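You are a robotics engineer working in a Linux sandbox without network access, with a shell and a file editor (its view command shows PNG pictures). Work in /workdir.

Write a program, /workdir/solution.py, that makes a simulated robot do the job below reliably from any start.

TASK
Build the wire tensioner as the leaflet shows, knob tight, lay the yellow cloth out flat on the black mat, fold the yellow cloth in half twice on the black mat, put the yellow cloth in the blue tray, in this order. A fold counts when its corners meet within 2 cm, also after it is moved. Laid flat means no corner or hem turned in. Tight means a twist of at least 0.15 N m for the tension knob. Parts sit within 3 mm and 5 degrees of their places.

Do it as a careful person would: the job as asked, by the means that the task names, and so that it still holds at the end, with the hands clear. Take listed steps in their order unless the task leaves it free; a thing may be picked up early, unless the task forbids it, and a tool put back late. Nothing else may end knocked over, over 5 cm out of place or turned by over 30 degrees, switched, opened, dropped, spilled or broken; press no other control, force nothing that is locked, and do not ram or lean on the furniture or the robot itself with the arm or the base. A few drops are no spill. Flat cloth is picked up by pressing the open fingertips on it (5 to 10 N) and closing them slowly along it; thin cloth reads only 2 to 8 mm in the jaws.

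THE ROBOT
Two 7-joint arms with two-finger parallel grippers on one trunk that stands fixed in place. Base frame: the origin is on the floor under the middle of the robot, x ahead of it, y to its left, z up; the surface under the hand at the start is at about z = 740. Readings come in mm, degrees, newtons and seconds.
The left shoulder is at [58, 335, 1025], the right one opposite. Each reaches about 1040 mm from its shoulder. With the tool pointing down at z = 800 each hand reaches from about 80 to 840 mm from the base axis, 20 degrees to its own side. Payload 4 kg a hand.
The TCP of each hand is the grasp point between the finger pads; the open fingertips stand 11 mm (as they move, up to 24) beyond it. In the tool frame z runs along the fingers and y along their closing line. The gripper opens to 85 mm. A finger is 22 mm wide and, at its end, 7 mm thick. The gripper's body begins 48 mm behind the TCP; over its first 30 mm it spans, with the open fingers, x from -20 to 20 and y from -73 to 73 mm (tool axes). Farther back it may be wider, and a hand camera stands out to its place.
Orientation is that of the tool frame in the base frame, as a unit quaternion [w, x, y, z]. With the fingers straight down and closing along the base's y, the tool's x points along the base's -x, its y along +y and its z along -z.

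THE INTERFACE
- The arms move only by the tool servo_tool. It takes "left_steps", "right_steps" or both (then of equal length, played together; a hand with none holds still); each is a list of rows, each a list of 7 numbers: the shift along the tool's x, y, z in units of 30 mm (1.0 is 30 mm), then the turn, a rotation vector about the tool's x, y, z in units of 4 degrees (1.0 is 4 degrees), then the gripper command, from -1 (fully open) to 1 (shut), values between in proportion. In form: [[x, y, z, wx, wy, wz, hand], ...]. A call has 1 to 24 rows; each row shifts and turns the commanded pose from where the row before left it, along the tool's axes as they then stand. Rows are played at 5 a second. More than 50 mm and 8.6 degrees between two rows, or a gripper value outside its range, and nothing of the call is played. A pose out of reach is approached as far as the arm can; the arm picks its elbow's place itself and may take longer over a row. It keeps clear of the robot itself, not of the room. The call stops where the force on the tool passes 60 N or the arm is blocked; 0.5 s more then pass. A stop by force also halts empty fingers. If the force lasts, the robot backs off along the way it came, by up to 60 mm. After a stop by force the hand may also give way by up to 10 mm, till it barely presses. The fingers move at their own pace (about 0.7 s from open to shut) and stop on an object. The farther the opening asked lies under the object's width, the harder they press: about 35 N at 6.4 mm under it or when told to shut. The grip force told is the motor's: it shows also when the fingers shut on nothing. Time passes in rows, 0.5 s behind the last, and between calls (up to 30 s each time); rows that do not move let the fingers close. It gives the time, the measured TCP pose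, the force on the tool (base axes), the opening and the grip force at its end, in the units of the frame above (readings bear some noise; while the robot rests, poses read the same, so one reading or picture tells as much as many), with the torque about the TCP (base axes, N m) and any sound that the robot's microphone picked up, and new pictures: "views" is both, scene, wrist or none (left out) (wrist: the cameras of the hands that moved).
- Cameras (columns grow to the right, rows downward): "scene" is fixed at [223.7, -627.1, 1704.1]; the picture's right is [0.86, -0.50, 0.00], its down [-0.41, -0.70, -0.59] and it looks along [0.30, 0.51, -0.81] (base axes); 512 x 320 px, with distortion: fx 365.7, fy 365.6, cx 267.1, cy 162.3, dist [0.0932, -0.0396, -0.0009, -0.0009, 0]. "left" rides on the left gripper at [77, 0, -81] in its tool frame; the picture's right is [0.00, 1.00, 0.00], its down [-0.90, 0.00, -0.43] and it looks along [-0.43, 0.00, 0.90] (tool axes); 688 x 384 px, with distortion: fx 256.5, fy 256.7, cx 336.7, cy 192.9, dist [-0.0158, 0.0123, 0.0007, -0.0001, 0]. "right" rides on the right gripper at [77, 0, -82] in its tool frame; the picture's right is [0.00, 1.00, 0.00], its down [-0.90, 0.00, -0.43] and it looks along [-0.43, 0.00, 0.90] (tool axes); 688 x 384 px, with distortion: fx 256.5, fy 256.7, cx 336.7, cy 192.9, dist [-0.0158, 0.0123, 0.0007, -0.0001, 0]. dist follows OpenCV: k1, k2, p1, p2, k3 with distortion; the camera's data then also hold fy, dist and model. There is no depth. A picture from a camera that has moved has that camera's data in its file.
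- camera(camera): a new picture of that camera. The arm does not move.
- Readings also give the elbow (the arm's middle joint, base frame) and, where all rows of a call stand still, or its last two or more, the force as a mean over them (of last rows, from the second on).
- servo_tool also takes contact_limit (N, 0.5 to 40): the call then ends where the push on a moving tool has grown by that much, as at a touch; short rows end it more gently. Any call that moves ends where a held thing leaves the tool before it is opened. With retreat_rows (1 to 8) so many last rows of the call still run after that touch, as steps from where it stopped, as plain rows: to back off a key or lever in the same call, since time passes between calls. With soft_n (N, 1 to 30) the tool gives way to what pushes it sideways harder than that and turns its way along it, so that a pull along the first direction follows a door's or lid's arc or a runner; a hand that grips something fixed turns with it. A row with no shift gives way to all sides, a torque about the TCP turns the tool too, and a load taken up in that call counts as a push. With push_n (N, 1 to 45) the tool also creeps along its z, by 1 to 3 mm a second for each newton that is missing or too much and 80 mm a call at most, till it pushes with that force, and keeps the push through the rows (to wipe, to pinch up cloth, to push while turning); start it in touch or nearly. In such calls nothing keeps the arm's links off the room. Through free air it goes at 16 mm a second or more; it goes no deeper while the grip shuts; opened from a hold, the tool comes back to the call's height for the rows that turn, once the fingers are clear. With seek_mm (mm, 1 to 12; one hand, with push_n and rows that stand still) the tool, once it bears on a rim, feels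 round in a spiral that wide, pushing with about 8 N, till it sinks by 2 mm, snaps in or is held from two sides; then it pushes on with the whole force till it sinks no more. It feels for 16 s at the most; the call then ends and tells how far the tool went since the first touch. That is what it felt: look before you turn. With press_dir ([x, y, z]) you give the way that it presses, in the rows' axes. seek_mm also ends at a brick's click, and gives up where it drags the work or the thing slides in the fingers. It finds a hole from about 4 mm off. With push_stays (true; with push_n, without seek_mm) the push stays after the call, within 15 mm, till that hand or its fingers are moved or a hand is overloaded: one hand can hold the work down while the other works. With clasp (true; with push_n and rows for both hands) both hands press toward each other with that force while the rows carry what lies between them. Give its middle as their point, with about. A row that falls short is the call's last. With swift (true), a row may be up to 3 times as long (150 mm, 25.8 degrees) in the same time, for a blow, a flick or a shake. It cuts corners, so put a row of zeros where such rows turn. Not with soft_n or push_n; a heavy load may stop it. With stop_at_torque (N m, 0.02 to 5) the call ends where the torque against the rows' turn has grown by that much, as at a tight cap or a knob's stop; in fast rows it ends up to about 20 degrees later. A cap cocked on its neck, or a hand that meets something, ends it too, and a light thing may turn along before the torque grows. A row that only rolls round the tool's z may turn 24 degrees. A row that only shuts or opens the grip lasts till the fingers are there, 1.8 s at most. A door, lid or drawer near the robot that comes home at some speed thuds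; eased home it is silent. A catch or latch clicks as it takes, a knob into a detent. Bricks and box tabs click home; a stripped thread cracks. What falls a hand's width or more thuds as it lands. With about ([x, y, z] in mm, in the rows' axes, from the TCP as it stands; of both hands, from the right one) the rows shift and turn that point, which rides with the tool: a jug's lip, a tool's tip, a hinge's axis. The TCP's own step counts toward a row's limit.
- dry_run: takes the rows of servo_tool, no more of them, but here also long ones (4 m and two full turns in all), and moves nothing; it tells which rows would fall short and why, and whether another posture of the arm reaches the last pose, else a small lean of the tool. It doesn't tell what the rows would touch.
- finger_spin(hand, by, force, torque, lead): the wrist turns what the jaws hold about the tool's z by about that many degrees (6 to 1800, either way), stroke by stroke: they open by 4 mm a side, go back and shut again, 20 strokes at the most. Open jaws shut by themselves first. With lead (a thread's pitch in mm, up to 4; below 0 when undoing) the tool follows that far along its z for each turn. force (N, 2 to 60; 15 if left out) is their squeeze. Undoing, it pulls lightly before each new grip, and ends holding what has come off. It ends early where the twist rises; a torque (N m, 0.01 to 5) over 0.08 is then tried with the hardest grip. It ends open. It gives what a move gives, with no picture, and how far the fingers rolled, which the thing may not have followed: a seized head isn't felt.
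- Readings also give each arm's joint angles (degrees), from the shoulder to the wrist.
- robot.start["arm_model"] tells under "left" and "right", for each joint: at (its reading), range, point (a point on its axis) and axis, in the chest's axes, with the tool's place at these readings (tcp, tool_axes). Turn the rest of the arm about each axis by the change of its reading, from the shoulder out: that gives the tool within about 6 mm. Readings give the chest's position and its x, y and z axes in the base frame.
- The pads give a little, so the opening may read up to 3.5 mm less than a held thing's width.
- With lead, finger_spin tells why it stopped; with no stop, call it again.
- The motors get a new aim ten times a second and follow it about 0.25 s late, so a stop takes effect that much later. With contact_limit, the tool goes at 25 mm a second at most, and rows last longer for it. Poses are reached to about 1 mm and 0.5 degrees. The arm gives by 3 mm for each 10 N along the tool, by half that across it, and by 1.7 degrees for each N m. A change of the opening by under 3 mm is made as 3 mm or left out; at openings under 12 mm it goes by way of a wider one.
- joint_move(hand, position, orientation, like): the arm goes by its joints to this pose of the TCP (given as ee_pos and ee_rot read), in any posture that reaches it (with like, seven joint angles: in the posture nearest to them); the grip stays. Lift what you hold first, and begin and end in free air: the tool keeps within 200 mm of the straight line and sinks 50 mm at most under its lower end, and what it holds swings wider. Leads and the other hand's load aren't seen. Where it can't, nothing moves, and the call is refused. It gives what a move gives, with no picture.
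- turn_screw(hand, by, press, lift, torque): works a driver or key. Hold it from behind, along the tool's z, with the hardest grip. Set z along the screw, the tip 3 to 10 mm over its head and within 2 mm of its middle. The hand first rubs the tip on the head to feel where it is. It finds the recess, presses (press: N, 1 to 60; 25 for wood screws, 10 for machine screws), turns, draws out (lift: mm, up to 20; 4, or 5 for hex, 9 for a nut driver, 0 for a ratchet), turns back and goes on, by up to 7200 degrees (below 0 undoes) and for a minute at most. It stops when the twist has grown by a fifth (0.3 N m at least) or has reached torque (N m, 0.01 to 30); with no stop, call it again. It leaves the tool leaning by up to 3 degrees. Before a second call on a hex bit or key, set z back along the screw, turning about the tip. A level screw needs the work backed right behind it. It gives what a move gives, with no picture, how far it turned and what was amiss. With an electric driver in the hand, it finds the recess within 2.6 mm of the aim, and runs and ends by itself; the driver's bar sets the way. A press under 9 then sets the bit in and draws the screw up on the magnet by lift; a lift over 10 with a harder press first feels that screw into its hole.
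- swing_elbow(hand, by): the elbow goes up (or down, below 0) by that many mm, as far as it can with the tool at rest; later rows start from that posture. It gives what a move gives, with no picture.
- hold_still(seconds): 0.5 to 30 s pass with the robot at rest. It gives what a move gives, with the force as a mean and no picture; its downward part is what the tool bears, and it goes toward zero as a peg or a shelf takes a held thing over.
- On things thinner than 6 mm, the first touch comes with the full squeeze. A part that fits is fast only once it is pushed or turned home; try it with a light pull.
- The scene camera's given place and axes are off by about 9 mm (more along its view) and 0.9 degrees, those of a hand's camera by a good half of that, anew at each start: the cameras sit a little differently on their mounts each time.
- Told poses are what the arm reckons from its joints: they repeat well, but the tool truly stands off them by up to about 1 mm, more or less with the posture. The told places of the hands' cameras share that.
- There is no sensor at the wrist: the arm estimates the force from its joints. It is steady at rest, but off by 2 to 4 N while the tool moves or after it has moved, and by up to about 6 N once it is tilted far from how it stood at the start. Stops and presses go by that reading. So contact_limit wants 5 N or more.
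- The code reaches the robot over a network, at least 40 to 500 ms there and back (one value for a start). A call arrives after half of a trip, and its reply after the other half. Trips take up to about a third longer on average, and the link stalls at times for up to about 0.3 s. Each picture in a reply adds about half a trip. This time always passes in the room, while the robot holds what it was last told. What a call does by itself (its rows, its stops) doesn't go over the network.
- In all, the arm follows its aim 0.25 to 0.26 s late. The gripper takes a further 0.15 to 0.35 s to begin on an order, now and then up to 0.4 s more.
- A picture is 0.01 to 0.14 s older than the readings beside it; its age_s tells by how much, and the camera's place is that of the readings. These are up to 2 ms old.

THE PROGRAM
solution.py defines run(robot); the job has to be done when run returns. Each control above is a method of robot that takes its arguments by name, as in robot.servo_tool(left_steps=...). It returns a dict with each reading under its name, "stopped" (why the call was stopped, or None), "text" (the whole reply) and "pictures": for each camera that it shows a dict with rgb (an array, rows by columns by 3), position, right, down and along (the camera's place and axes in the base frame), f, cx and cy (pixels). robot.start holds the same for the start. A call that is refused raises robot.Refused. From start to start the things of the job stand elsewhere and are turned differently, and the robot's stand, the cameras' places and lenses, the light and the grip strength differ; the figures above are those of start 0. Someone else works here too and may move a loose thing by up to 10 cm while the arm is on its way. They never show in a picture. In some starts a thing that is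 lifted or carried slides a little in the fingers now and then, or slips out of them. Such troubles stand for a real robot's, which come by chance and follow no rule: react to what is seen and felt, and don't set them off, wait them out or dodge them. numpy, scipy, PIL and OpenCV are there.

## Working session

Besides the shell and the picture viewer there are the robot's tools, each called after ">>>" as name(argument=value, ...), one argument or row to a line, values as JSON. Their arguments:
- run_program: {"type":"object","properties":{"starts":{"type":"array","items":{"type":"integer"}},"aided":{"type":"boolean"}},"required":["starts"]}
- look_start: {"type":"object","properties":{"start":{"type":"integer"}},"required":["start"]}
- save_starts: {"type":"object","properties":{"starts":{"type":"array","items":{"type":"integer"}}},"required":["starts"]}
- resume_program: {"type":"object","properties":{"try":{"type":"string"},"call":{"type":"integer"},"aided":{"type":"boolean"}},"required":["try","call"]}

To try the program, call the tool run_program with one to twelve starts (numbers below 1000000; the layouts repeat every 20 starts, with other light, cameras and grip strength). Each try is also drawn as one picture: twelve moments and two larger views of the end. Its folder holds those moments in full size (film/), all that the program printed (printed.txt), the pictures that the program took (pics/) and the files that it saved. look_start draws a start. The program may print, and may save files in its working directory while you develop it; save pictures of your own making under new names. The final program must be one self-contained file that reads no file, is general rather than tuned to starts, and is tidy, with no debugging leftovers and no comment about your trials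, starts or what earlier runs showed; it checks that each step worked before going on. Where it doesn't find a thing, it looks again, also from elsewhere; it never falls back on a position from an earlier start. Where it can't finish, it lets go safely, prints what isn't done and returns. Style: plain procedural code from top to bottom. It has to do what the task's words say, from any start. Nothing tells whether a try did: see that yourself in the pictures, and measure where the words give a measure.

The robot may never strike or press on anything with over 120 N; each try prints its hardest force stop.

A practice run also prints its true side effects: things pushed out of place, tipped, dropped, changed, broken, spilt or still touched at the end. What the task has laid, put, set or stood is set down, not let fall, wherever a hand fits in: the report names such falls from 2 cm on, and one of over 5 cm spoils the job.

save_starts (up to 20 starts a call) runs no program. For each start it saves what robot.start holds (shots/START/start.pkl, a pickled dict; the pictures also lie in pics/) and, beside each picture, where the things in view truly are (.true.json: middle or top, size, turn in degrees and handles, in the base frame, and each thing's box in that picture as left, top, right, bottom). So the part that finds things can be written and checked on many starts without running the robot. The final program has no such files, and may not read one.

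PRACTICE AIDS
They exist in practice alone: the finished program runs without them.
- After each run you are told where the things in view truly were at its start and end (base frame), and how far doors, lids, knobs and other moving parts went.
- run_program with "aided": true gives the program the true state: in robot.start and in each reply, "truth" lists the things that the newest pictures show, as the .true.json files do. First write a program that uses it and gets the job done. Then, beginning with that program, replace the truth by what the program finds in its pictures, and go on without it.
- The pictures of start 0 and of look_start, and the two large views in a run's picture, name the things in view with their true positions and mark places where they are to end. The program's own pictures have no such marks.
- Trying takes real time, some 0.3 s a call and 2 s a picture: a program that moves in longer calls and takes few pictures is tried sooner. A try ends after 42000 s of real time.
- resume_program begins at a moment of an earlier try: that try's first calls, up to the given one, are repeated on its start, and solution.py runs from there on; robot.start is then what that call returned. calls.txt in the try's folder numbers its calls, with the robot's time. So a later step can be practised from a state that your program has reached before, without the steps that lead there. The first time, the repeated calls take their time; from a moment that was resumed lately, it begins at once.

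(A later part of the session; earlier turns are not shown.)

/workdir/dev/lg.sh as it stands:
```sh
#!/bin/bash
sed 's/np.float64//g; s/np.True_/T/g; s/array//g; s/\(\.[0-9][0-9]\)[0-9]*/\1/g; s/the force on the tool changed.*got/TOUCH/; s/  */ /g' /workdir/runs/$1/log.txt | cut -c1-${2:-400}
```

```bash
cd /workdir/dev; sed -n 291,545p p6_handling.py
```

```text
def draw_taut(height, longest):
    """Draw the hands apart, at most this far, till the cloth pulls. Returns half the distance at which it is just taut."""
    middle, half, turn, yaws = held_pair()
    if 2 * half < longest:
        follow({hand: [pose] for hand, pose in pair_poses(middle, longest / 2, turn, height, yaws).items()}, 4, contact_limit=5)
    log("taut", round(half), round(held_pair()[1]), round(longest / 2), [(arm[h]["force"][1], arm[h]["gap"]) for h in HANDS])
    return max(held_pair()[1] - 8, half)


def spread(job):
    """Lift the cloth by two pinches, touch it down on a shallow slope and trail it out over the mat.

    Returns whether it was held by the ends of a diagonal."""
    pinches, depth, ridges, forward = job["pinches"], job["depth"], job["ridges"], np.array([job["way"], 0.0])
    limit = 175 if job["way"] > 0 else world["mat"]["middle"][0] + 222
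    start = job["middle"] - min(job["way"] * (job["middle"][0] - limit), depth / 2 + 110) * forward
    hanging = depth - PINCH_GAP - 7 if ridges else min(depth + 31, LONG_SIDE - 9)
    taut = np.clip((LONG_SIDE + SHORT_SIDE - depth - 14 - distance(*(pinch["at"] for pinch in pinches.values()))) / 2, 0, 20)
    if not (pinch_up(pinches) and lift_pair(start, 0, hanging + 16, taut if ridges else 0)):
        let_go()
        return False
    _, half, _, yaws = held_pair()
    if ridges:
        yaws = {hand: yaw + wrap(90 - yaw, 180) for hand, yaw in yaws.items()}
    else:
        beyond = sum(PINCH_INSET + PINCH_GAP if pinch["share"] == 1 else 22 for pinch in pinches.values())
        half = draw_taut(hanging + 16, np.hypot(LONG_SIDE, SHORT_SIDE) - beyond - 30)
        depth = 240 if 2 * half + beyond > 385 else LONG_SIDE if 2 * half + beyond < 318 else SHORT_SIDE
        hanging = depth - 9
        log("span", round(2 * half + beyond), job["depth"], depth)
    end = job["middle"] + (hanging - depth / 2) * forward
    while half > 80 and min(room_at(end - back * forward + (0, SIDE[hand] * half), yaws[hand], PINCH_GAP)
                            for hand in HANDS for back in (0, 50)) < 6:
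        half -= 10

    def poses(stations):
        return [pair_poses(end - back * forward, half, 0, height, yaws, height < 50, lean_toward(forward, lean))
                for back, height, lean in stations]

    run = distance(start, end)
    trailing = poses([(run, hanging + 16, 0), (0.9 * hanging + 0.1 * run, hanging - 14, 0), (55, 45, 0), (0, 28, 0)])
    landing = poses([(0, 24, 25), (4, 7, 25), (7, 5, 12), (7, 4, 0)] if ridges else [(-4, 3, 0)])
    if not (carry(trailing, 25) and carry(landing, 8)):
        let_go()
        return False
    sweep_jaws(pinches, True, 3)
    world["last held"] = [end + (depth - hanging) * forward + (0, SIDE[hand] * half) for hand in HANDS]
    return depth < SHORT_SIDE


def press_and_draw(spots, shifts, force=6):
    """Press each hand's shut fingers on a spot of the cloth and draw it along the mat."""
    pinches = {hand: fit_hand(hand, {"at": spots[hand], "line": bearing(shifts[hand]), "gap": 0}, 0, spots[hand] + shifts[hand])
               for hand in HANDS}
    if all(pinches.values()) and hover(pinches, 28):
        follow({hand: [tip_pose(hand, spots[hand], 1, pinches[hand]["yaw"], level=True)] for hand in HANDS}, 5, contact_limit=8)
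        paths = {hand: [arm[hand]["pose"]] * 3 + [arm[hand]["pose"] + np.pad(shifts[hand], (0, 4))] for hand in HANDS}
        follow(paths, 4, push_n=force)
        log("drawn", [arm[h]["force"] for h in HANDS])
    else: log("hover missed in draw", pinches)


def pull_hem(outline, far):
    """Press the shut fingers on both corners of the far or the near hem and draw the slack out of the cloth."""
    corners = corners_of(outline)
    ends = corners[[2, 1]] if far else corners[[3, 0]]
    across = unit(ends[0] - ends[1])
    outward = heading(bearing(across) + (-90 if far else 90))
    lacking = np.maximum(np.tile(full_sides(outline), 2) - sides_of(outline) - 4, 0)
    room = world["mat"]["sides"][0] / 2 - ((ends - world["mat"]["middle"]) @ outward).max()
    overhang = max(8 - within_rectangle(corners[[3, 0]] if far else corners[[2, 1]], world["mat"]).min(), 0)
    pull = np.clip(lacking[::2].max() + 25 + overhang, 8, max(room - 10, 8)) * outward
    widen = min(lacking[1 if far else 3] / 2 + 2, 15) * across
    spots = {hand: end - 11 * outward - 14 * SIDE[hand] * across for hand, end in zip(HANDS, ends)}
    press_and_draw(spots, {hand: pull + SIDE[hand] * widen for hand in HANDS})


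def just_held(tip):
    return any(distance(tip["at"], place) < 75 for place in world["last held"])


def hem_spread(outline, tips):
    """The spread by the stretch of outline that looks most like a whole hem, or None."""
    jobs = []
    wide_open = area_of(outline) > 0.7 * LONG_SIDE * SHORT_SIDE
    for first in tips:
        for last in tips:
            stretch = stretch_of(outline, first, last)
            chord = distance(first["at"], last["at"])
            if not (170 < chord < LONG_SIDE + 15 and len(stretch) < min(1.6 * chord, LONG_SIDE + 40)):
                continue
            inward = inward_of(stretch)
            length = min((LONG_SIDE, SHORT_SIDE), key=lambda side: abs(side - len(stretch) + 3))
            bulge = -((stretch - stretch[0]) @ inward).min()
            score = 1 / (1 + ((length - len(stretch)) / 50) ** 2 + (bulge / 25) ** 2)
            ridges = wide_open and chord > length - 45 and all(65 < tip["angle"] < 115 and tip["blunt"] < 10 for tip in (first, last))
            pinches = []
            for tip, way in ((first, 1), (last, -1)):
                score *= np.sqrt(tip["score"]) * (0.65 if just_held(tip) else 1.0)
                hem, side = (outline.take(tip["index"] + sense * np.arange(70), 0, mode="wrap") for sense in (way, -way))
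                if ridges:
                    pinches.append(pinch_along_hem(side, hem[-1] - hem[0]))
                elif distance(hem[60], side[60]) < 62:
                    pinches.append(pinch_across_tip(outline, tip["index"]))
                else:
                    pinches.append(pinch_along_hem(hem, inward))
            job = plan_spread(pinches, inward, LONG_SIDE + SHORT_SIDE - length, ridges)
            if job:
                jobs.append(dict(job, score=score * (1 - abs(job["turn"]) / 1000)))
    return max(jobs, key=lambda job: job["score"], default=None)


def diagonal_spread(outline):
    """The spread by the two ends of the cloth if it lies stretched out from corner to corner, or None."""
    apart = np.linalg.norm(outline[::3, None] - outline[None, ::3], axis=-1)
    ends = 3 * np.array(np.unravel_index(apart.argmax(), apart.shape))
    if apart.max() < 365:
        return None
    across = heading(bearing(outline[ends[0]] - outline[ends[1]]) + 90)
    pinches = [pinch_across_tip(outline, end) for end in ends]
    return plan_spread(pinches, across * -np.sign(across[0]), 240) or plan_spread(pinches, across * np.sign(across[0]), 240)


def drape_by_tip(outline, tips, skip):
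    """Drape the cloth from one of its tips, the most corner-like but for so many. Returns whether a hand could get at one."""
    tips = [tip for tip in tips if not just_held(tip)] or tips
    tips = sorted(tips, key=lambda tip: -tip["score"])
    for tip in tips[skip % len(tips):] + tips if tips else []:
        for hand in HANDS:
            end, way = drape_line(hand)
            turn = wrap(bearing(-way) - bearing(tip["inward"]))
            pinch = fit_hand(hand, pinch_across_tip(outline, tip["index"]), turn, end)
            if pinch:
                park(HANDS[hand == "left"])
                if pinch_up({hand: pinch}):
                    drape(hand, pinch["yaw"] + turn, 440)
                else:
                    let_go()
                return True
    return False


def is_ear(missing):
    return 6.5 < missing < 30


def shows_ear(outline):
    corners = corners_of(outline)
    return any(is_ear(corner_end(outline, corners[k], outward_at(corners, k))[1]) for k in range(4))


def ears_of(outline):
    """Look at each corner from just outside it. Returns those that are turned in: hand, place, outward direction, depth."""
    corners, ears = corners_of(outline), []
    for pair in ((2, 1), (3, 0)):
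        for hand in HANDS:
            arm[hand]["grip"] = -1.0
        cross_over({hand: viewing_pose(corners[k] + 40 * outward_at(corners, k), world["table"] + 260, 90 * SIDE[hand], 20)
                    for hand, k in zip(HANDS, pair)}, over_stud(), step=48, within=15)
        for hand, k in zip(HANDS, pair):
            seen, outward = cloth_in([shoot(hand)], corners[k], 110), outward_at(corners, k)
            end, missing = corner_end(outline if seen is None else seen, corners[k], outward)
            tear("corner", k, end, outward, missing)
            if is_ear(missing):
                ears.append((hand, end - max(12 - missing, 0) * outward, outward, max(missing, 12)))
    return ears


def nip_ear(hand, spot, yaw, height):
    """Shut the jaws just clear of the cloth, on a tip that stands up from it. Returns whether they hold a single layer."""
    arm[hand]["grip"] = grip_for(56)
    go(hand, tip_pose(hand, spot, 40, yaw, level=True))
    go(hand, tip_pose(hand, spot, height, yaw, level=True), step=8, within=0.8)
    set_jaws({hand: 0}, 12)
    hold(hand, 2)
    log("nip", arm[hand]["gap"])
    return 0.6 < arm[hand]["gap"] < 2.1


def bend_back(hand, hinge, outward, depth):
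    """Straighten a corner's tip that stays turned in, by bending it as far the other way.

    A tip that lies underneath is first brought to the top by turning the whole corner over."""
    pinch = fit_hand(hand, {"at": hinge, "line": bearing(outward), "gap": 56}, 0, hinge - 135 * outward)
    park(HANDS[hand == "left"])
    if pinch is None or not hover({hand: pinch}, 40):
        log("no room for ear")
        return
    yaw = pinch["yaw"]

    def along(*stations):
        return carry([{hand: tip_pose(hand, hinge - back * outward, height, yaw, lean=lean_toward(outward, lean))}
                      for back, height, lean in stations], 10)

    def let_fall(toward):
        work_jaws(hand, lambda gap: finger_pose(hinge, 0, gap, yaw, arm[hand]["pose"][4:], -toward), [0, 15, 30, 45, 45])
        go(hand, at_height(hand, arm[hand]["pose"][2] + 35), step=10)

    if nip_ear(hand, hinge, yaw, 3.5):
        along((10, 25, 0), (45, 42, 0), (85, 20, 0), (92, 6, 0))
        tsee("over", hand)
        along((80, 28, 0), (45, 42, -10), (16, 28, -25))
    else:
        set_jaws({hand: 56})
        if take_folded_edge(hand, hinge - (depth + 10) * outward, -outward, yaw, depth + 24, 1):
            along((depth + 25, 30, 0), (depth + 54, 36, 0), (depth + 98, 8, 0))
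            let_fall(-outward)
            if nip_ear(hand, hinge - (2 * depth + 109) * outward, yaw, 5) or gripping([hand]):
                along((110, 35, 0), (55, 45, 0), (8, 20, 0), (0, 4, 0))
    let_fall(outward)


def lay_flat():
    """Work the cloth open on the mat till it lies flat. Returns its outline.

    Draped from a corner it shows the opposite one; spread by both it is a triangle; spread by a hem it opens."""
    best_share, stalls, drapes, bends, triangle, pulls = 0.0, 0, 0, 0, False, []
    for _ in range(ROUNDS):
        outline = look_at_mat()
        tlog("VIEW")
        if outline is None or np.mean(within_rectangle(outline, world["mat"]) > -25) < 0.5:
            fetch_cloth()
            continue
        share = area_of(outline) / LONG_SIDE / SHORT_SIDE
        if share > 0.8: log("true", *flatness())
        ears = ears_of(outline) if share > 0.87 and bends < 3 and (lies_flat(outline) or shows_ear(outline)) else []
        for ear in ears:
            bend_back(*ear)
        if ears:
            bends, pulls = bends + 1, pulls or [False, True]
            continue
        if share > 0.8 and lies_flat(outline) and on_mat(outline):
            return outline
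        if share > 0.8 and pulls and corners_show(outline, 9):
            log("pull", pulls)
            pull_hem(outline, pulls.pop())
            continue
        stalls = 0 if share > best_share + 0.02 else stalls + 1
        best_share = max(best_share, share)
        tips = tips_of(outline)
        hem = hem_spread(outline, tips)
        diagonal = None if triangle or share > 0.6 else diagonal_spread(outline)
        least = 0.03 if triangle or share > 0.6 else 0.6 if diagonal else 0.4
        job = hem if hem and hem["score"] > least else diagonal
        log("choice", round(share, 2), stalls, hem and round(hem["score"], 2), bool(diagonal), job and (job is hem, round(job["turn"]), job["way"], job["depth"], job["ridges"]))
        if job and stalls < (8 if share > 0.8 else 3):
            triangle, bends, pulls = spread(job), 0, [job["way"] < 0, job["way"] > 0]
            continue
        if not drape_by_tip(outline, tips, drapes // 3):
            fetch_cloth()
        best_share, stalls, drapes, triangle, pulls = 0.0, 0, drapes + 1, False, []
    raise Trouble("the cloth does not lie flat")
```

```bash
cd /workdir/dev; grep -n "!!" /workdir/runs/105_start104/log.txt | cut -c1-250; ./lg.sh 105_start104 220 | head -120
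```

```text
142:[642|933|s98] !! stopped in row 24 (left hand): the held thing left the tool; the commanded pose is now the measured one
154:[723|1071|s106] !! stopped in row 11 (left hand): the force on the tool passed its limit at 128 N (the readings are from after the stop); the commanded pose is now the measured one
184:[813|1217|s122] !! stopped in row 8 (left hand): the force on the tool passed its limit at 106 N (the readings are from after the stop); the commanded pose is now the measured one
[33|31|s8] mount left [2.0, 7.1, 5.56, -0.1, 0.02, 0.6] 0.31
[55|49|s14] mount right [-2.67, -5.12, -0.77, 0.21, 0.06, -0.01] 0.23
[55|49|s14] mat {'middle': ([444., 100.]), 'sides': ([422., 442.]), 'yaw': 0.0} 741.9
[69|61|s18] search [('pressure disc', [371.0, -280.0], (0.93)), ('thrust collar', [314.0, -232.0], (0.89)), ('buffer sleeve', [502.0, -319.0], (0.88)), ('felt pad', [321.0, -369.0], (0.87)), ('felt pad', [251.0, -208.0],
[72|63|s19] stud [ 449.9 -148.4] [ 449.8 -150.2 763.1] 0.86 [ 450. -152.3 844.1] 0.87 2.0
[77|67|s21] rim pressure disc [ 371.4 -280.5 747.9] 0.91
[80|70|s21] gripped pressure disc 36.7 27.5 [ 0.2 0. -0.1 0.1 0.2 0.2] [-0.6 1.2 0.8]
[80|71|s22] in hand [ 0.1 -0. 16.5] [0. 0. 0.] 1.40 36.7
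[86|77|s23] stud [ 449.5 -148.8] [ 449.5 -150.6 763.1] 0.86 [ 449.8 -152.7 844.1] 0.88 2.0
[90|82|s24] in hand [ 0.1 -0. 16.5] [0. 0. 0.] 1.28 36.7
[90|82|s24] in place 4009 0
[95|88|s24] enter False 9.29 [-1.6 1.1 -0.5]
[98|93|s24] down 70.12 81.0 [-0.9 0.8 -1.8]
[102|96|s25] rim pressure disc [ 449.3 -150.9 771.1] 0.80
[107|100|s27] rim felt pad [ 322. -369.7 749.9] 0.83
[110|103|s27] gripped felt pad 25.2 22.1 [ 0.6 -1. 1.3 -0.1 0.1 -0. ] [-1.1 0.5 1.4]
[110|104|s28] in hand [ 1.1 0. 16.3] [-0.7 0.1 0. ] 1.14 25.2
[120|112|s30] rim felt pad [ 321.9 -369.9 749.9] 0.84
[124|114|s30] gripped felt pad 25.2 21.2 [-0.2 0.3 0.4 -0.1 0.4 0.1] [-0.6 2. 0.8]
[124|115|s31] in hand [-0.5 -0. 15.4] [-0.7 0.1 -0. ] 1.14 25.2
[134|122|s32] gripped felt pad 25.2 20.8 [ 0.4 -0.3 0.2 -0.1 -0.2 -0.1] [-0.9 1.3 0.6]
[134|122|s33] in hand [ 0.5 -0. 15.2] [-0.3 0.4 0. ] 1.15 25.2
[144|130|s34] gripped felt pad 28.3 5.8 [-1.1 -0.2 0.1 -0.4 0.1 -0. ] [-0.6 0.6 -1.2]
[144|131|s35] in hand [-0.6 0. 15.1] [0. 0. 0.] 1.23 28.3
[154|142|s35] SET ASIDE felt pad
[159|146|s37] rim felt pad [444.4 39.3 751.9] 0.76
[162|149|s37] gripped felt pad 25.5 22.9 [-0.5 0.7 -0.2 -0.2 0.4 0.1] [-0.7 1. 1.7]
[162|149|s38] in hand [-0.9 -0. 14.8] [-0.3 0.4 -0. ] 1.10 25.5
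[168|154|s40] rim felt pad [444.5 39.6 751.9] 0.75
[172|157|s40] gripped felt pad 25.5 22.0 [ 0.6 -0.8 0.5 0.1 -0.1 -0.6] [-0.7 1.7 1.1]
[172|157|s41] in hand [ 1.1 -0. 15.5] [-0.3 0.4 0. ] 1.09 25.5
[181|164|s42] gripped felt pad 26.0 24.9 [ 0.8 -0.2 1. 0. 0.1 -0. ] [0.2 1.5 0.8]
[181|165|s43] in hand [ 0.7 -0. 16. ] [0. 0. 0.] 1.11 26.0
[191|172|s44] gripped felt pad 28.3 6.2 [ 1.3 0.4 1.1 -0.1 -0.1 -0.3] [-0.3 0.5 -0. ]
[191|173|s45] in hand [ 0.6 -0. 16.1] [-0.7 0.1 0. ] 1.24 28.3
[199|182|s45] SET ASIDE felt pad
[203|185|s47] rim felt pad [444.3 40.1 751.9] 0.78
[206|187|s47] gripped felt pad 27.7 14.7 [ 0.4 -0.2 0.2 0.2 0.2 0.2] [-0.8 0.2 -0.3]
[206|188|s48] in hand [ 0.3 -0. 15.2] [-0.3 0.4 0. ] 1.13 27.7
[214|193|s50] rim felt pad [444.6 39.8 751.9] 0.77
[217|195|s50] gripped felt pad 27.2 18.2 [ 0.4 0.5 1. -0.1 0. 0.1] [-0.3 -0.1 -0. ]
[217|196|s51] in hand [-0.2 -0. 16. ] [0.4 0.3 0. ] 1.11 27.2
[227|203|s52] gripped felt pad 28.8 5.2 [-0.1 0.2 0.1 0.1 0.1 -0. ] [-1.2 1.6 0.6]
[227|203|s53] in hand [-0.2 -0. 15.1] [0. 0. 0.] 1.24 28.8
[234|211|s53] SET ASIDE felt pad
[238|214|s55] rim felt pad [444.5 40.6 751.9] 0.79
[242|216|s55] gripped felt pad 27.7 10.4 [ 0.2 -0.7 0.6 0.3 0.2 -0.2] [-0.6 0.3 -0.1]
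[242|217|s56] in hand [ 0.7 0. 15.6] [0. 0. 0.] 1.16 27.7
[248|222|s58] rim felt pad [443.9 40.4 751.9] 0.76
[252|224|s58] gripped felt pad 28.3 5.8 [ 0.5 -0.2 0.2 -0.1 0.1 -0. ] [-0.8 0.1 -1.4]
[252|225|s59] in hand [ 0.5 -0. 15.2] [-0.3 0.4 0. ] 1.24 28.3
[258|232|s60] stud [ 449.6 -148.4] [ 449.8 -150.1 763.1] 0.79 [ 450. -152.4 844.1] 0.89 2.0
[263|237|s61] in hand [ 0.5 -0. 15.2] [0. 0. 0.] 1.06 28.3
[263|237|s61] in place 3902 0
[268|242|s61] enter False 8.00 [-1.2 1.3 -0.7]
[271|247|s61] down 71.61 73.0 [-1.7 1.2 0.2]
[275|250|s62] rim felt pad [ 449.6 -151.1 781.1] 0.77
[280|254|s64] rim felt pad [ 251.4 -208.2 749.9] 0.84
[283|256|s64] gripped felt pad 26.0 23.7 [ 1.4 0.8 1.1 -0.2 -0.1 0.4] [-0.2 0.6 0.4]
[283|257|s65] in hand [ 0.2 -0. 16.1] [-0.3 0.4 -0. ] 1.10 26.0
[290|262|s67] rim felt pad [ 252.2 -207. 749.9] 0.84
[294|265|s67] gripped felt pad 28.8 6.1 [ 1.9 0.2 0.6 -0.1 0.2 0.2] [-1.1 0.5 -1.7]
[294|266|s68] in hand [ 1. -0. 15.6] [0. 0. 0.] 1.24 28.8
[300|272|s69] stud [ 449.5 -148.3] [ 449.7 -150. 763.1] 0.73 [ 450. -152.3 844.1] 0.86 2.0
[305|278|s70] in hand [ 1. -0. 15.6] [-0.4 -0.3 -0. ] 1.10 28.8
[305|278|s70] in place 3858 0
[310|283|s70] enter False 8.19 [-0.7 0.9 0.1]
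[313|289|s70] down 63.70 63.0 [-2.1 -1. 0.9]
[317|294|s71] rim felt pad [ 449.7 -150.9 791.1] 0.74
[322|298|s73] rim pressure disc [ 614.7 -354.9 747.9] 0.90
[325|299|s73] gripped pressure disc 38.1 27.3 [ 0.9 0. -0.5 0.2 0.4 -0.3] [-1.2 -0.1 -0. ]
[325|300|s74] in hand [ 0.6 -0. 16.1] [0.4 0.3 0. ] 1.39 38.1
[329|305|s75] stud [ 449.4 -148.5] [ 450.1 -150.8 763.1] 0.73 [ 450.1 -152.6 844.1] 0.68 2.0
[332|308|s76] in hand [ 0.6 -0. 16.1] [0.4 0.3 0. ] 1.27 38.1
[332|308|s76] in place 3971 0
[336|314|s76] enter False 7.40 [-2. 0.1 0.1]
[339|321|s76] down 53.50 53.0 [-1.9 0.6 4.5]
[343|327|s77] rim pressure disc [ 449.9 -151. 799.1] 0.89
[349|331|s79] rim buffer sleeve [ 502.5 -319. 761.9] 0.88
[353|334|s79] gripped buffer sleeve 20.4 13.4 [ 0.3 0.4 0.6 -0.1 0.2 -0.1] [-1.6 0.1 -0.6]
[353|335|s80] in hand [-0.1 -0. 4.5] [-0.7 0.1 0. ] 1.20 20.4
[358|340|s81] stud [ 449.4 -148.3] [ 450. -150.4 763.1] 0.59 [ 449.8 -152.1 844.1] 0.80 2.0
[362|345|s82] in hand [-0.1 -0. 4.5] [-0.7 0. -0. ] 1.16 20.4
[362|345|s82] in place 3792 0
[366|349|s82] enter False 7.53 [-2.1 0.1 0.1]
[368|356|s82] down 45.94 45.0 [-0.8 -0.8 4. ]
[372|364|s83] rim buffer sleeve [ 449.7 -151.2 821.1] 0.71
[377|367|s85] rim thrust collar [ 313.9 -231.3 748.9] 0.89
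[380|370|s85] gripped thrust collar 25.2 27.3 [ 0.6 0.3 0.8 -0.3 -0. -0.1] [-1.6 -0.5 -0.1]
[380|370|s86] in hand [ 0.2 -0. 17.5] [0.4 0.3 0. ] 1.30 25.2
[385|376|s87] stud [ 449.4 -148.4] [ 449.9 -150.5 763.1] 0.66 [ 449.6 -151.9 844.1] 0.85 2.0
[389|381|s88] in hand [ 0.2 -0. 17.5] [ 0.7 -0. 0. ] 1.14 25.2
[389|381|s88] in place 3839 0
[395|387|s88] enter False 7.89 [ 0.1 0.5 -0.4]
[397|391|s88] down 23.30 23.0 [-2.5 -0.3 3.6]
[400|397|s89] rim thrust collar [ 449.2 -151.6 830.1] 0.80
[406|402|s91] rim tension knob [ 619. -210.9 755.9] 0.81
[410|404|s91] gripped tension knob 33.3 28.2 [-0.3 0. -0.6 0.1 0. -0.3] [-1.5 -0.5 -0.6]
[410|404|s92] in hand [-0.2 0. 8.5] [-0.7 0.1 0. ] 1.18 33.3
[415|410|s93] stud [ 449.5 -148.3] [ 449.9 -150.4 763.1] 0.64 [ 449.3 -151.8 844.1] 0.82 2.0
[418|413|s94] in hand [-0.2 0. 8.5] [-0.7 0. -0. ] 1.21 33.3
[418|413|s94] in place 3842 0
[421|416|s94] enter False 4.94 [-1.2 0.2 -0.9]
[422|420|s94] down 6.44 6.6 [-0.9 -0.8 2.1]
[428|446|s94] stroke False 217 217 [ 449.7 -152.9 860.1] [-4.2 -2.8 8. ] 0.06
[433|454|s95] rim tension knob [ 449.7 -152.5 853.5] 0.64
[443|462|s95] knob [ 0.4 -0.1 0.7 0.2 -0.3 0. ] 33.6 [-0. -0.2 -0.2] -0.03
[449|488|s95] stroke False 215 433 [ 449.5 -152.4 859.9] [-1.6 -3.8 9.2] 0.03
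[458|499|s95] knob [-0.2 0.3 0.1 -0.2 -0. 0.1] 33.6 [-0.8 -1.8 0.1] -0.09
[464|525|s95] stroke False 215 648 [ 450. -153. 859.2] [-1.9 -4.2 10.8] -0.08
[474|538|s95] knob [ 0.3 -0. -0.2 -0.4 -0.4 0.2] 33.6 [-1. 0.4 -1.1] -0.08
[480|565|s95] stroke False 214 862 [ 449.8 -152.3 857.9] [-3.6 -0.6 10.8] 0.0
[489|577|s95] knob [-0.1 0.4 -0.2 0.1 -0.1 -0.5] 33.6 [-0.5 1.2 -0.5] -0.1
[496|602|s95] stroke False 215 1077 [ 449.9 -152.4 857.1] [-1.1 -1. 10.2] 0.02
[505|613|s95] knob [ 0.3 0.3 -0.2 -0.2 -0.2 0.3] 33.6 [0.2 0.8 0.9] -0.22
[514|647|s95] stroke False 215 1292 [ 449.8 -152.3 855.6] [-1.1 -2.4 10. ] 0.02
[523|658|s95] knob [ 0.5 0.1 -0.8 -0.3 0. 0.3] 33.6 [-1.2 0.9 -0.9] -0.19
[530|686|s95] stroke False 215 1507 [ 449.7 -152.2 855.4] [ 0.6 -1.1 10.3] -0.11
[539|700|s95] knob [-0.5 0.6 0.1 -0. -0.2 0. ] 33.6 [-1.8 1.4 -1.7] -0.01
[545|728|s95] stroke False 215 1722 [ 450. -153. 854.7] [-2.2 -2.9 11.6] 0.02
```

```bash
cd /workdir/dev; ./lg.sh 105_start104 260 | sed -n 128,200p; sed -n '1,3p' /workdir/runs/105_start104/calls.txt; awk '$0 ~ /7[12][0-9]\.[0-9] s|80[5-9]\.[0-9] s|81[0-9]\.[0-9] s/' /workdir/runs/105_start104/calls.txt | cut -c1-160 | head -40
```

```text
[591|834|s95] stroke True 23 2175 [ 449.6 -151.7 853.9] [ 1.2 -0.9 -2.1] 0.01
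[592|837|s95] stroke True 1 2176 [ 449.7 -152. 853.2] [-0.3 0.5 -0.4] -0.19
[595|844|s95] stroke False 17 2193 [ 449.2 -151. 850. ] [-2.7 -1.1 9.2] 0.05
[596|847|s95] twist 0.07 False 0
[603|853|s95] knob [ 0.2 0.1 0.2 -0. -0.1 0.2] 33.9 [-0.2 1.5 -0.2] -0.11
[606|861|s95] stroke True 18 2212 [ 449.2 -151.9 851.4] [-0.2 0.3 0.2] -0.17
[606|864|s95] stroke True 1 2212 [ 449. -152.1 851.3] [-0.6 -0.5 -0.2] -0.16
[609|871|s95] stroke False 17 2229 [ 448.7 -151.6 849.5] [-0.4 -2.4 7.6] 0.36
[611|875|s95] twist 0.32 False 2
[614|877|s96] rim tension knob [ 448.8 -151.1 846.1] 0.75
[614|877|s96] [{'name': 'tension knob', 'centre': [449.0, -151.0, 838.0], 'size': [34.0, 32.0, 16.0], 'yaw': 21.0, 'tilt': 1, 'foot_top_z': [830.0, 847.0]}] [{'name': 'tensioner foot', 'centre': [449.0, -150.0, 793.0], 'size': [100.0, 80.0, 103.0], 'yaw': -47.
[617|879|s96] posture right [ -72.5 46.3 -110. 98.4 43.4 98.4 52.4] [ 379.7 -428.1 1059.7 -90.2 -0.1 0.1]
[622|881|s96] BUILT
[637|912|s98] pinched [('left', 11.2, ([670., 395., 771., 108., 0., -1.]))]
[642|933|s98] !! stopped in row 24 (left hand): the held thing left the tool; the commanded pose is now the measured one
[668|958|s102] pinched [('left', 4.8, ([446., -4., 769., 142., -0., 0.]))]
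[682|987|s104] VIEW [[604, 224, 743], [336, 85, 743], [516, -63, 750], [606, 64, 743]] 0.54 784.0 [85.1, 85.1]
[682|987|s104] choice 0.52 0 0.86 False (True, 63, (-1.0), 340.0, False)
[692|1000|s104] pinched [('left', 2.8, ([559., 190., 768., 119., 0., -1.])), ('right', 2.5, ([393., 106., 767., -66., 0., -0.]))]
[699|1022|s104] taut 94 96 152 [((-3.3), 2.8), ((2.5), 2.5)]
[699|1022|s104] span 308 340.0 340.0
[714|1057|s106] VIEW [[285, 254, 743], [289, -31, 743], [612, -43, 747], [617, 257, 743]] 0.99 753.0 [85.1, 85.1]
[714|1057|s106] true open 0.99 top 11 short [15, 17, 0, 8]
[714|1057|s106] flat? [13.2 -0.8 7.2 15.7] True 8.7 0.96 [(3.5), (3.1), (2.4), (3.8)]
[714|1057|s106] flat? [13.2 -0.8 7.2 15.7] True 8.7 0.96 [(3.5), (3.1), (2.4), (3.8)]
[714|1057|s106] pull [T, np.False_]
[723|1071|s106] !! stopped in row 11 (left hand): the force on the tool passed its limit at 128 N (the readings are from after the stop); the commanded pose is now the measured one
[723|1071|s106] drawn [([-0.6, -2. , 2.1]), ([-1. , 0.5, -0.1])]
[726|1075|s108] VIEW [[202, 317, 741], [216, 27, 741], [547, 27, 746], [535, 326, 743]] 0.98 752.0 [84.8, 85.1]
[726|1075|s108] true open 0.98 top 10 short [10, 9, 1, 7]
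[726|1075|s108] flat? [ 8.3 -0.1 5.5 10.7] True 11.5 0.96 [(1.9), (3.4), (2.8), (2.3)]
[729|1077|s109] corner 2 own 3 missing 0.8 in 0 z 0
[732|1080|s112] corner 0 own 1 missing 0.6 in -0 z -2
[732|1080|s112] flat? [ 8.3 -0.1 5.5 10.7] True 11.5 0.96 [(1.9), (3.4), (2.8), (2.3)]
[732|1080|s112] pull [T]
[744|1099|s112] drawn [([-2.3, -0.9, 5.7]), ([-3.5, -0.3, 4.8])]
[747|1103|s114] VIEW [[263, 318, 743], [276, 31, 743], [614, 29, 743], [602, 331, 743]] 1.0 748.0 [85.1, 85.1]
[747|1103|s114] true open 1.00 top 6 short [13, 2, -2, 1]
[747|1103|s114] flat? [ 2. -2.7 -0.7 12.5] True 12.1 0.98 [(2.5), (3.4), (3.3), (3.0)]
[747|1103|s114] flat? [ 2. -2.7 -0.7 12.5] True 12.1 0.98 [(2.5), (3.4), (3.3), (3.0)]
[747|1103|s114] choice 0.98 0 0.82 False (True, 88, (-1.0), 300.0, True)
[760|1119|s114] pinched [('left', 2.8, ([602., 276., 768., 183., -0., -0.])), ('right', 2.5, ([ 282., 267., 768., -167., 1., -0.]))]
[784|1180|s116] VIEW [[304, -60, 743], [583, -48, 743], [588, 287, 743], [298, 277, 743]] 0.98 758.0 [85.1, 85.1]
[784|1180|s116] true open 0.98 top 16 short [21, 5, 10, 3]
[784|1180|s116] flat? [20.1 6. 9.4 5.2] True 7.7 0.95 [(4.6), (3.2), (3.4), (1.4)]
[784|1180|s116] flat? [20.1 6. 9.4 5.2] True 7.7 0.95 [(4.6), (3.2), (3.4), (1.4)]
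[784|1180|s116] pull [T, np.False_]
[793|1194|s116] drawn [([ 3.1, -0.6, 5.9]), ([2.1, 1. , 7. ])]
[795|1198|s118] VIEW [[282, -60, 743], [580, -47, 743], [577, 289, 743], [278, 277, 743]] 1.0 749.0 [84.8, 85.1]
[795|1198|s118] true open 1.00 top 7 short [2, 4, 1, 3]
[795|1198|s118] flat? [ 0.9 4.2 -0.1 2.7] True 8.9 0.99 [(4.6), (3.1), (3.2), (1.6)]
[798|1200|s120] corner 1 own 1 missing 0.9 in -1 z 0
[802|1202|s121] corner 3 own 3 missing 0.9 in -1 z 0
[802|1203|s122] flat? [ 0.9 4.2 -0.1 2.7] True 8.9 0.99 [(4.6), (3.1), (3.2), (1.6)]
[802|1203|s122] FLAT
[802|1203|s122] shear 10.0 3 9.4 open 1.00 top 7 short [2, 4, 1, 3]
[813|1217|s122] !! stopped in row 8 (left hand): the force on the tool passed its limit at 106 N (the readings are from after the stop); the commanded pose is now the measured one
[813|1217|s122] drawn [([-0.7, -0.6, 2. ]), ([-1.3, -0.5, 0. ])]
[818|1229|s124] VIEW [[357, -122, 746], [566, -11, 743], [679, 150, 741], [385, 131, 743]] 0.58 786.0 [85.1, 85.1]
[818|1229|s124] shear -68.5 8 -120.1 open 0.58 top 44 short [63, 143, 5, 85]
[828|1241|s124] drawn [([ 3.9, -2.5, 10.7]), ([-4.7, 1.7, 11.7])]
[831|1246|s126] VIEW [[355, -120, 746], [567, -25, 743], [673, 143, 741], [384, 145, 743]] 0.64 777.0 [85.1, 85.1]
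[831|1246|s126] shear -49.4 11 -105.9 open 0.64 top 35 short [68, 141, 11, 73]
[841|1259|s126] drawn [([ 4. , -3.3, 11.8]), ([-2.9, 4.3, 11.6])]
[843|1263|s128] VIEW [[356, -118, 743], [575, -44, 743], [669, 146, 743], [380, 158, 743]] 0.7 769.0 [84.8, 85.1]
[843|1263|s128] shear -34.4 0 -86.8 open 0.70 top 27 short [69, 128, 11, 63]
[848|1267|s130] VIEW [[356, -118, 743], [575, -44, 743], [669, 146, 743], [380, 158, 743]] 0.7 769.0 [84.8, 85.1]
[848|1267|s130] choice 0.68 0 0.78 False (True, -88, (1.0), 340.0, False)
[862|1281|s130] pinched [('left', 2.8, ([440., 146., 768., 268., -0., -0.])), ('right', 2.8, ([617., 136., 768., -87., 8., -0.]))]
[871|1309|s130] taut 88 97 152 [((-3.7), 2.8), ((2.8), 2.8)]
[871|1309|s130] span 297 340.0 340.0
[885|1343|s132] VIEW [[278, 278, 743], [274, -15, 756], [598, -34, 743], [599, 260, 743]] 0.98 756.0 [85.1, 85.1]
[885|1343|s132] true open 0.98 top 14 short [7, 15, 6, 18]
1 3.5 s joint_move
2 6.9 s joint_move
3 10.0 s servo_tool
451 713.6 s servo_tool
452 713.8 s camera
453 714.1 s camera
454 717.7 s servo_tool
455 720.0 s servo_tool
456 722.7 s servo_tool
457 725.5 s servo_tool
458 725.7 s camera
459 726.0 s camera
460 728.7 s servo_tool
461 728.9 s camera
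462 729.2 s camera
495 808.5 s servo_tool
496 810.4 s servo_tool
497 812.6 s servo_tool
498 818.4 s servo_tool
499 818.6 s camera
500 818.9 s camera
```

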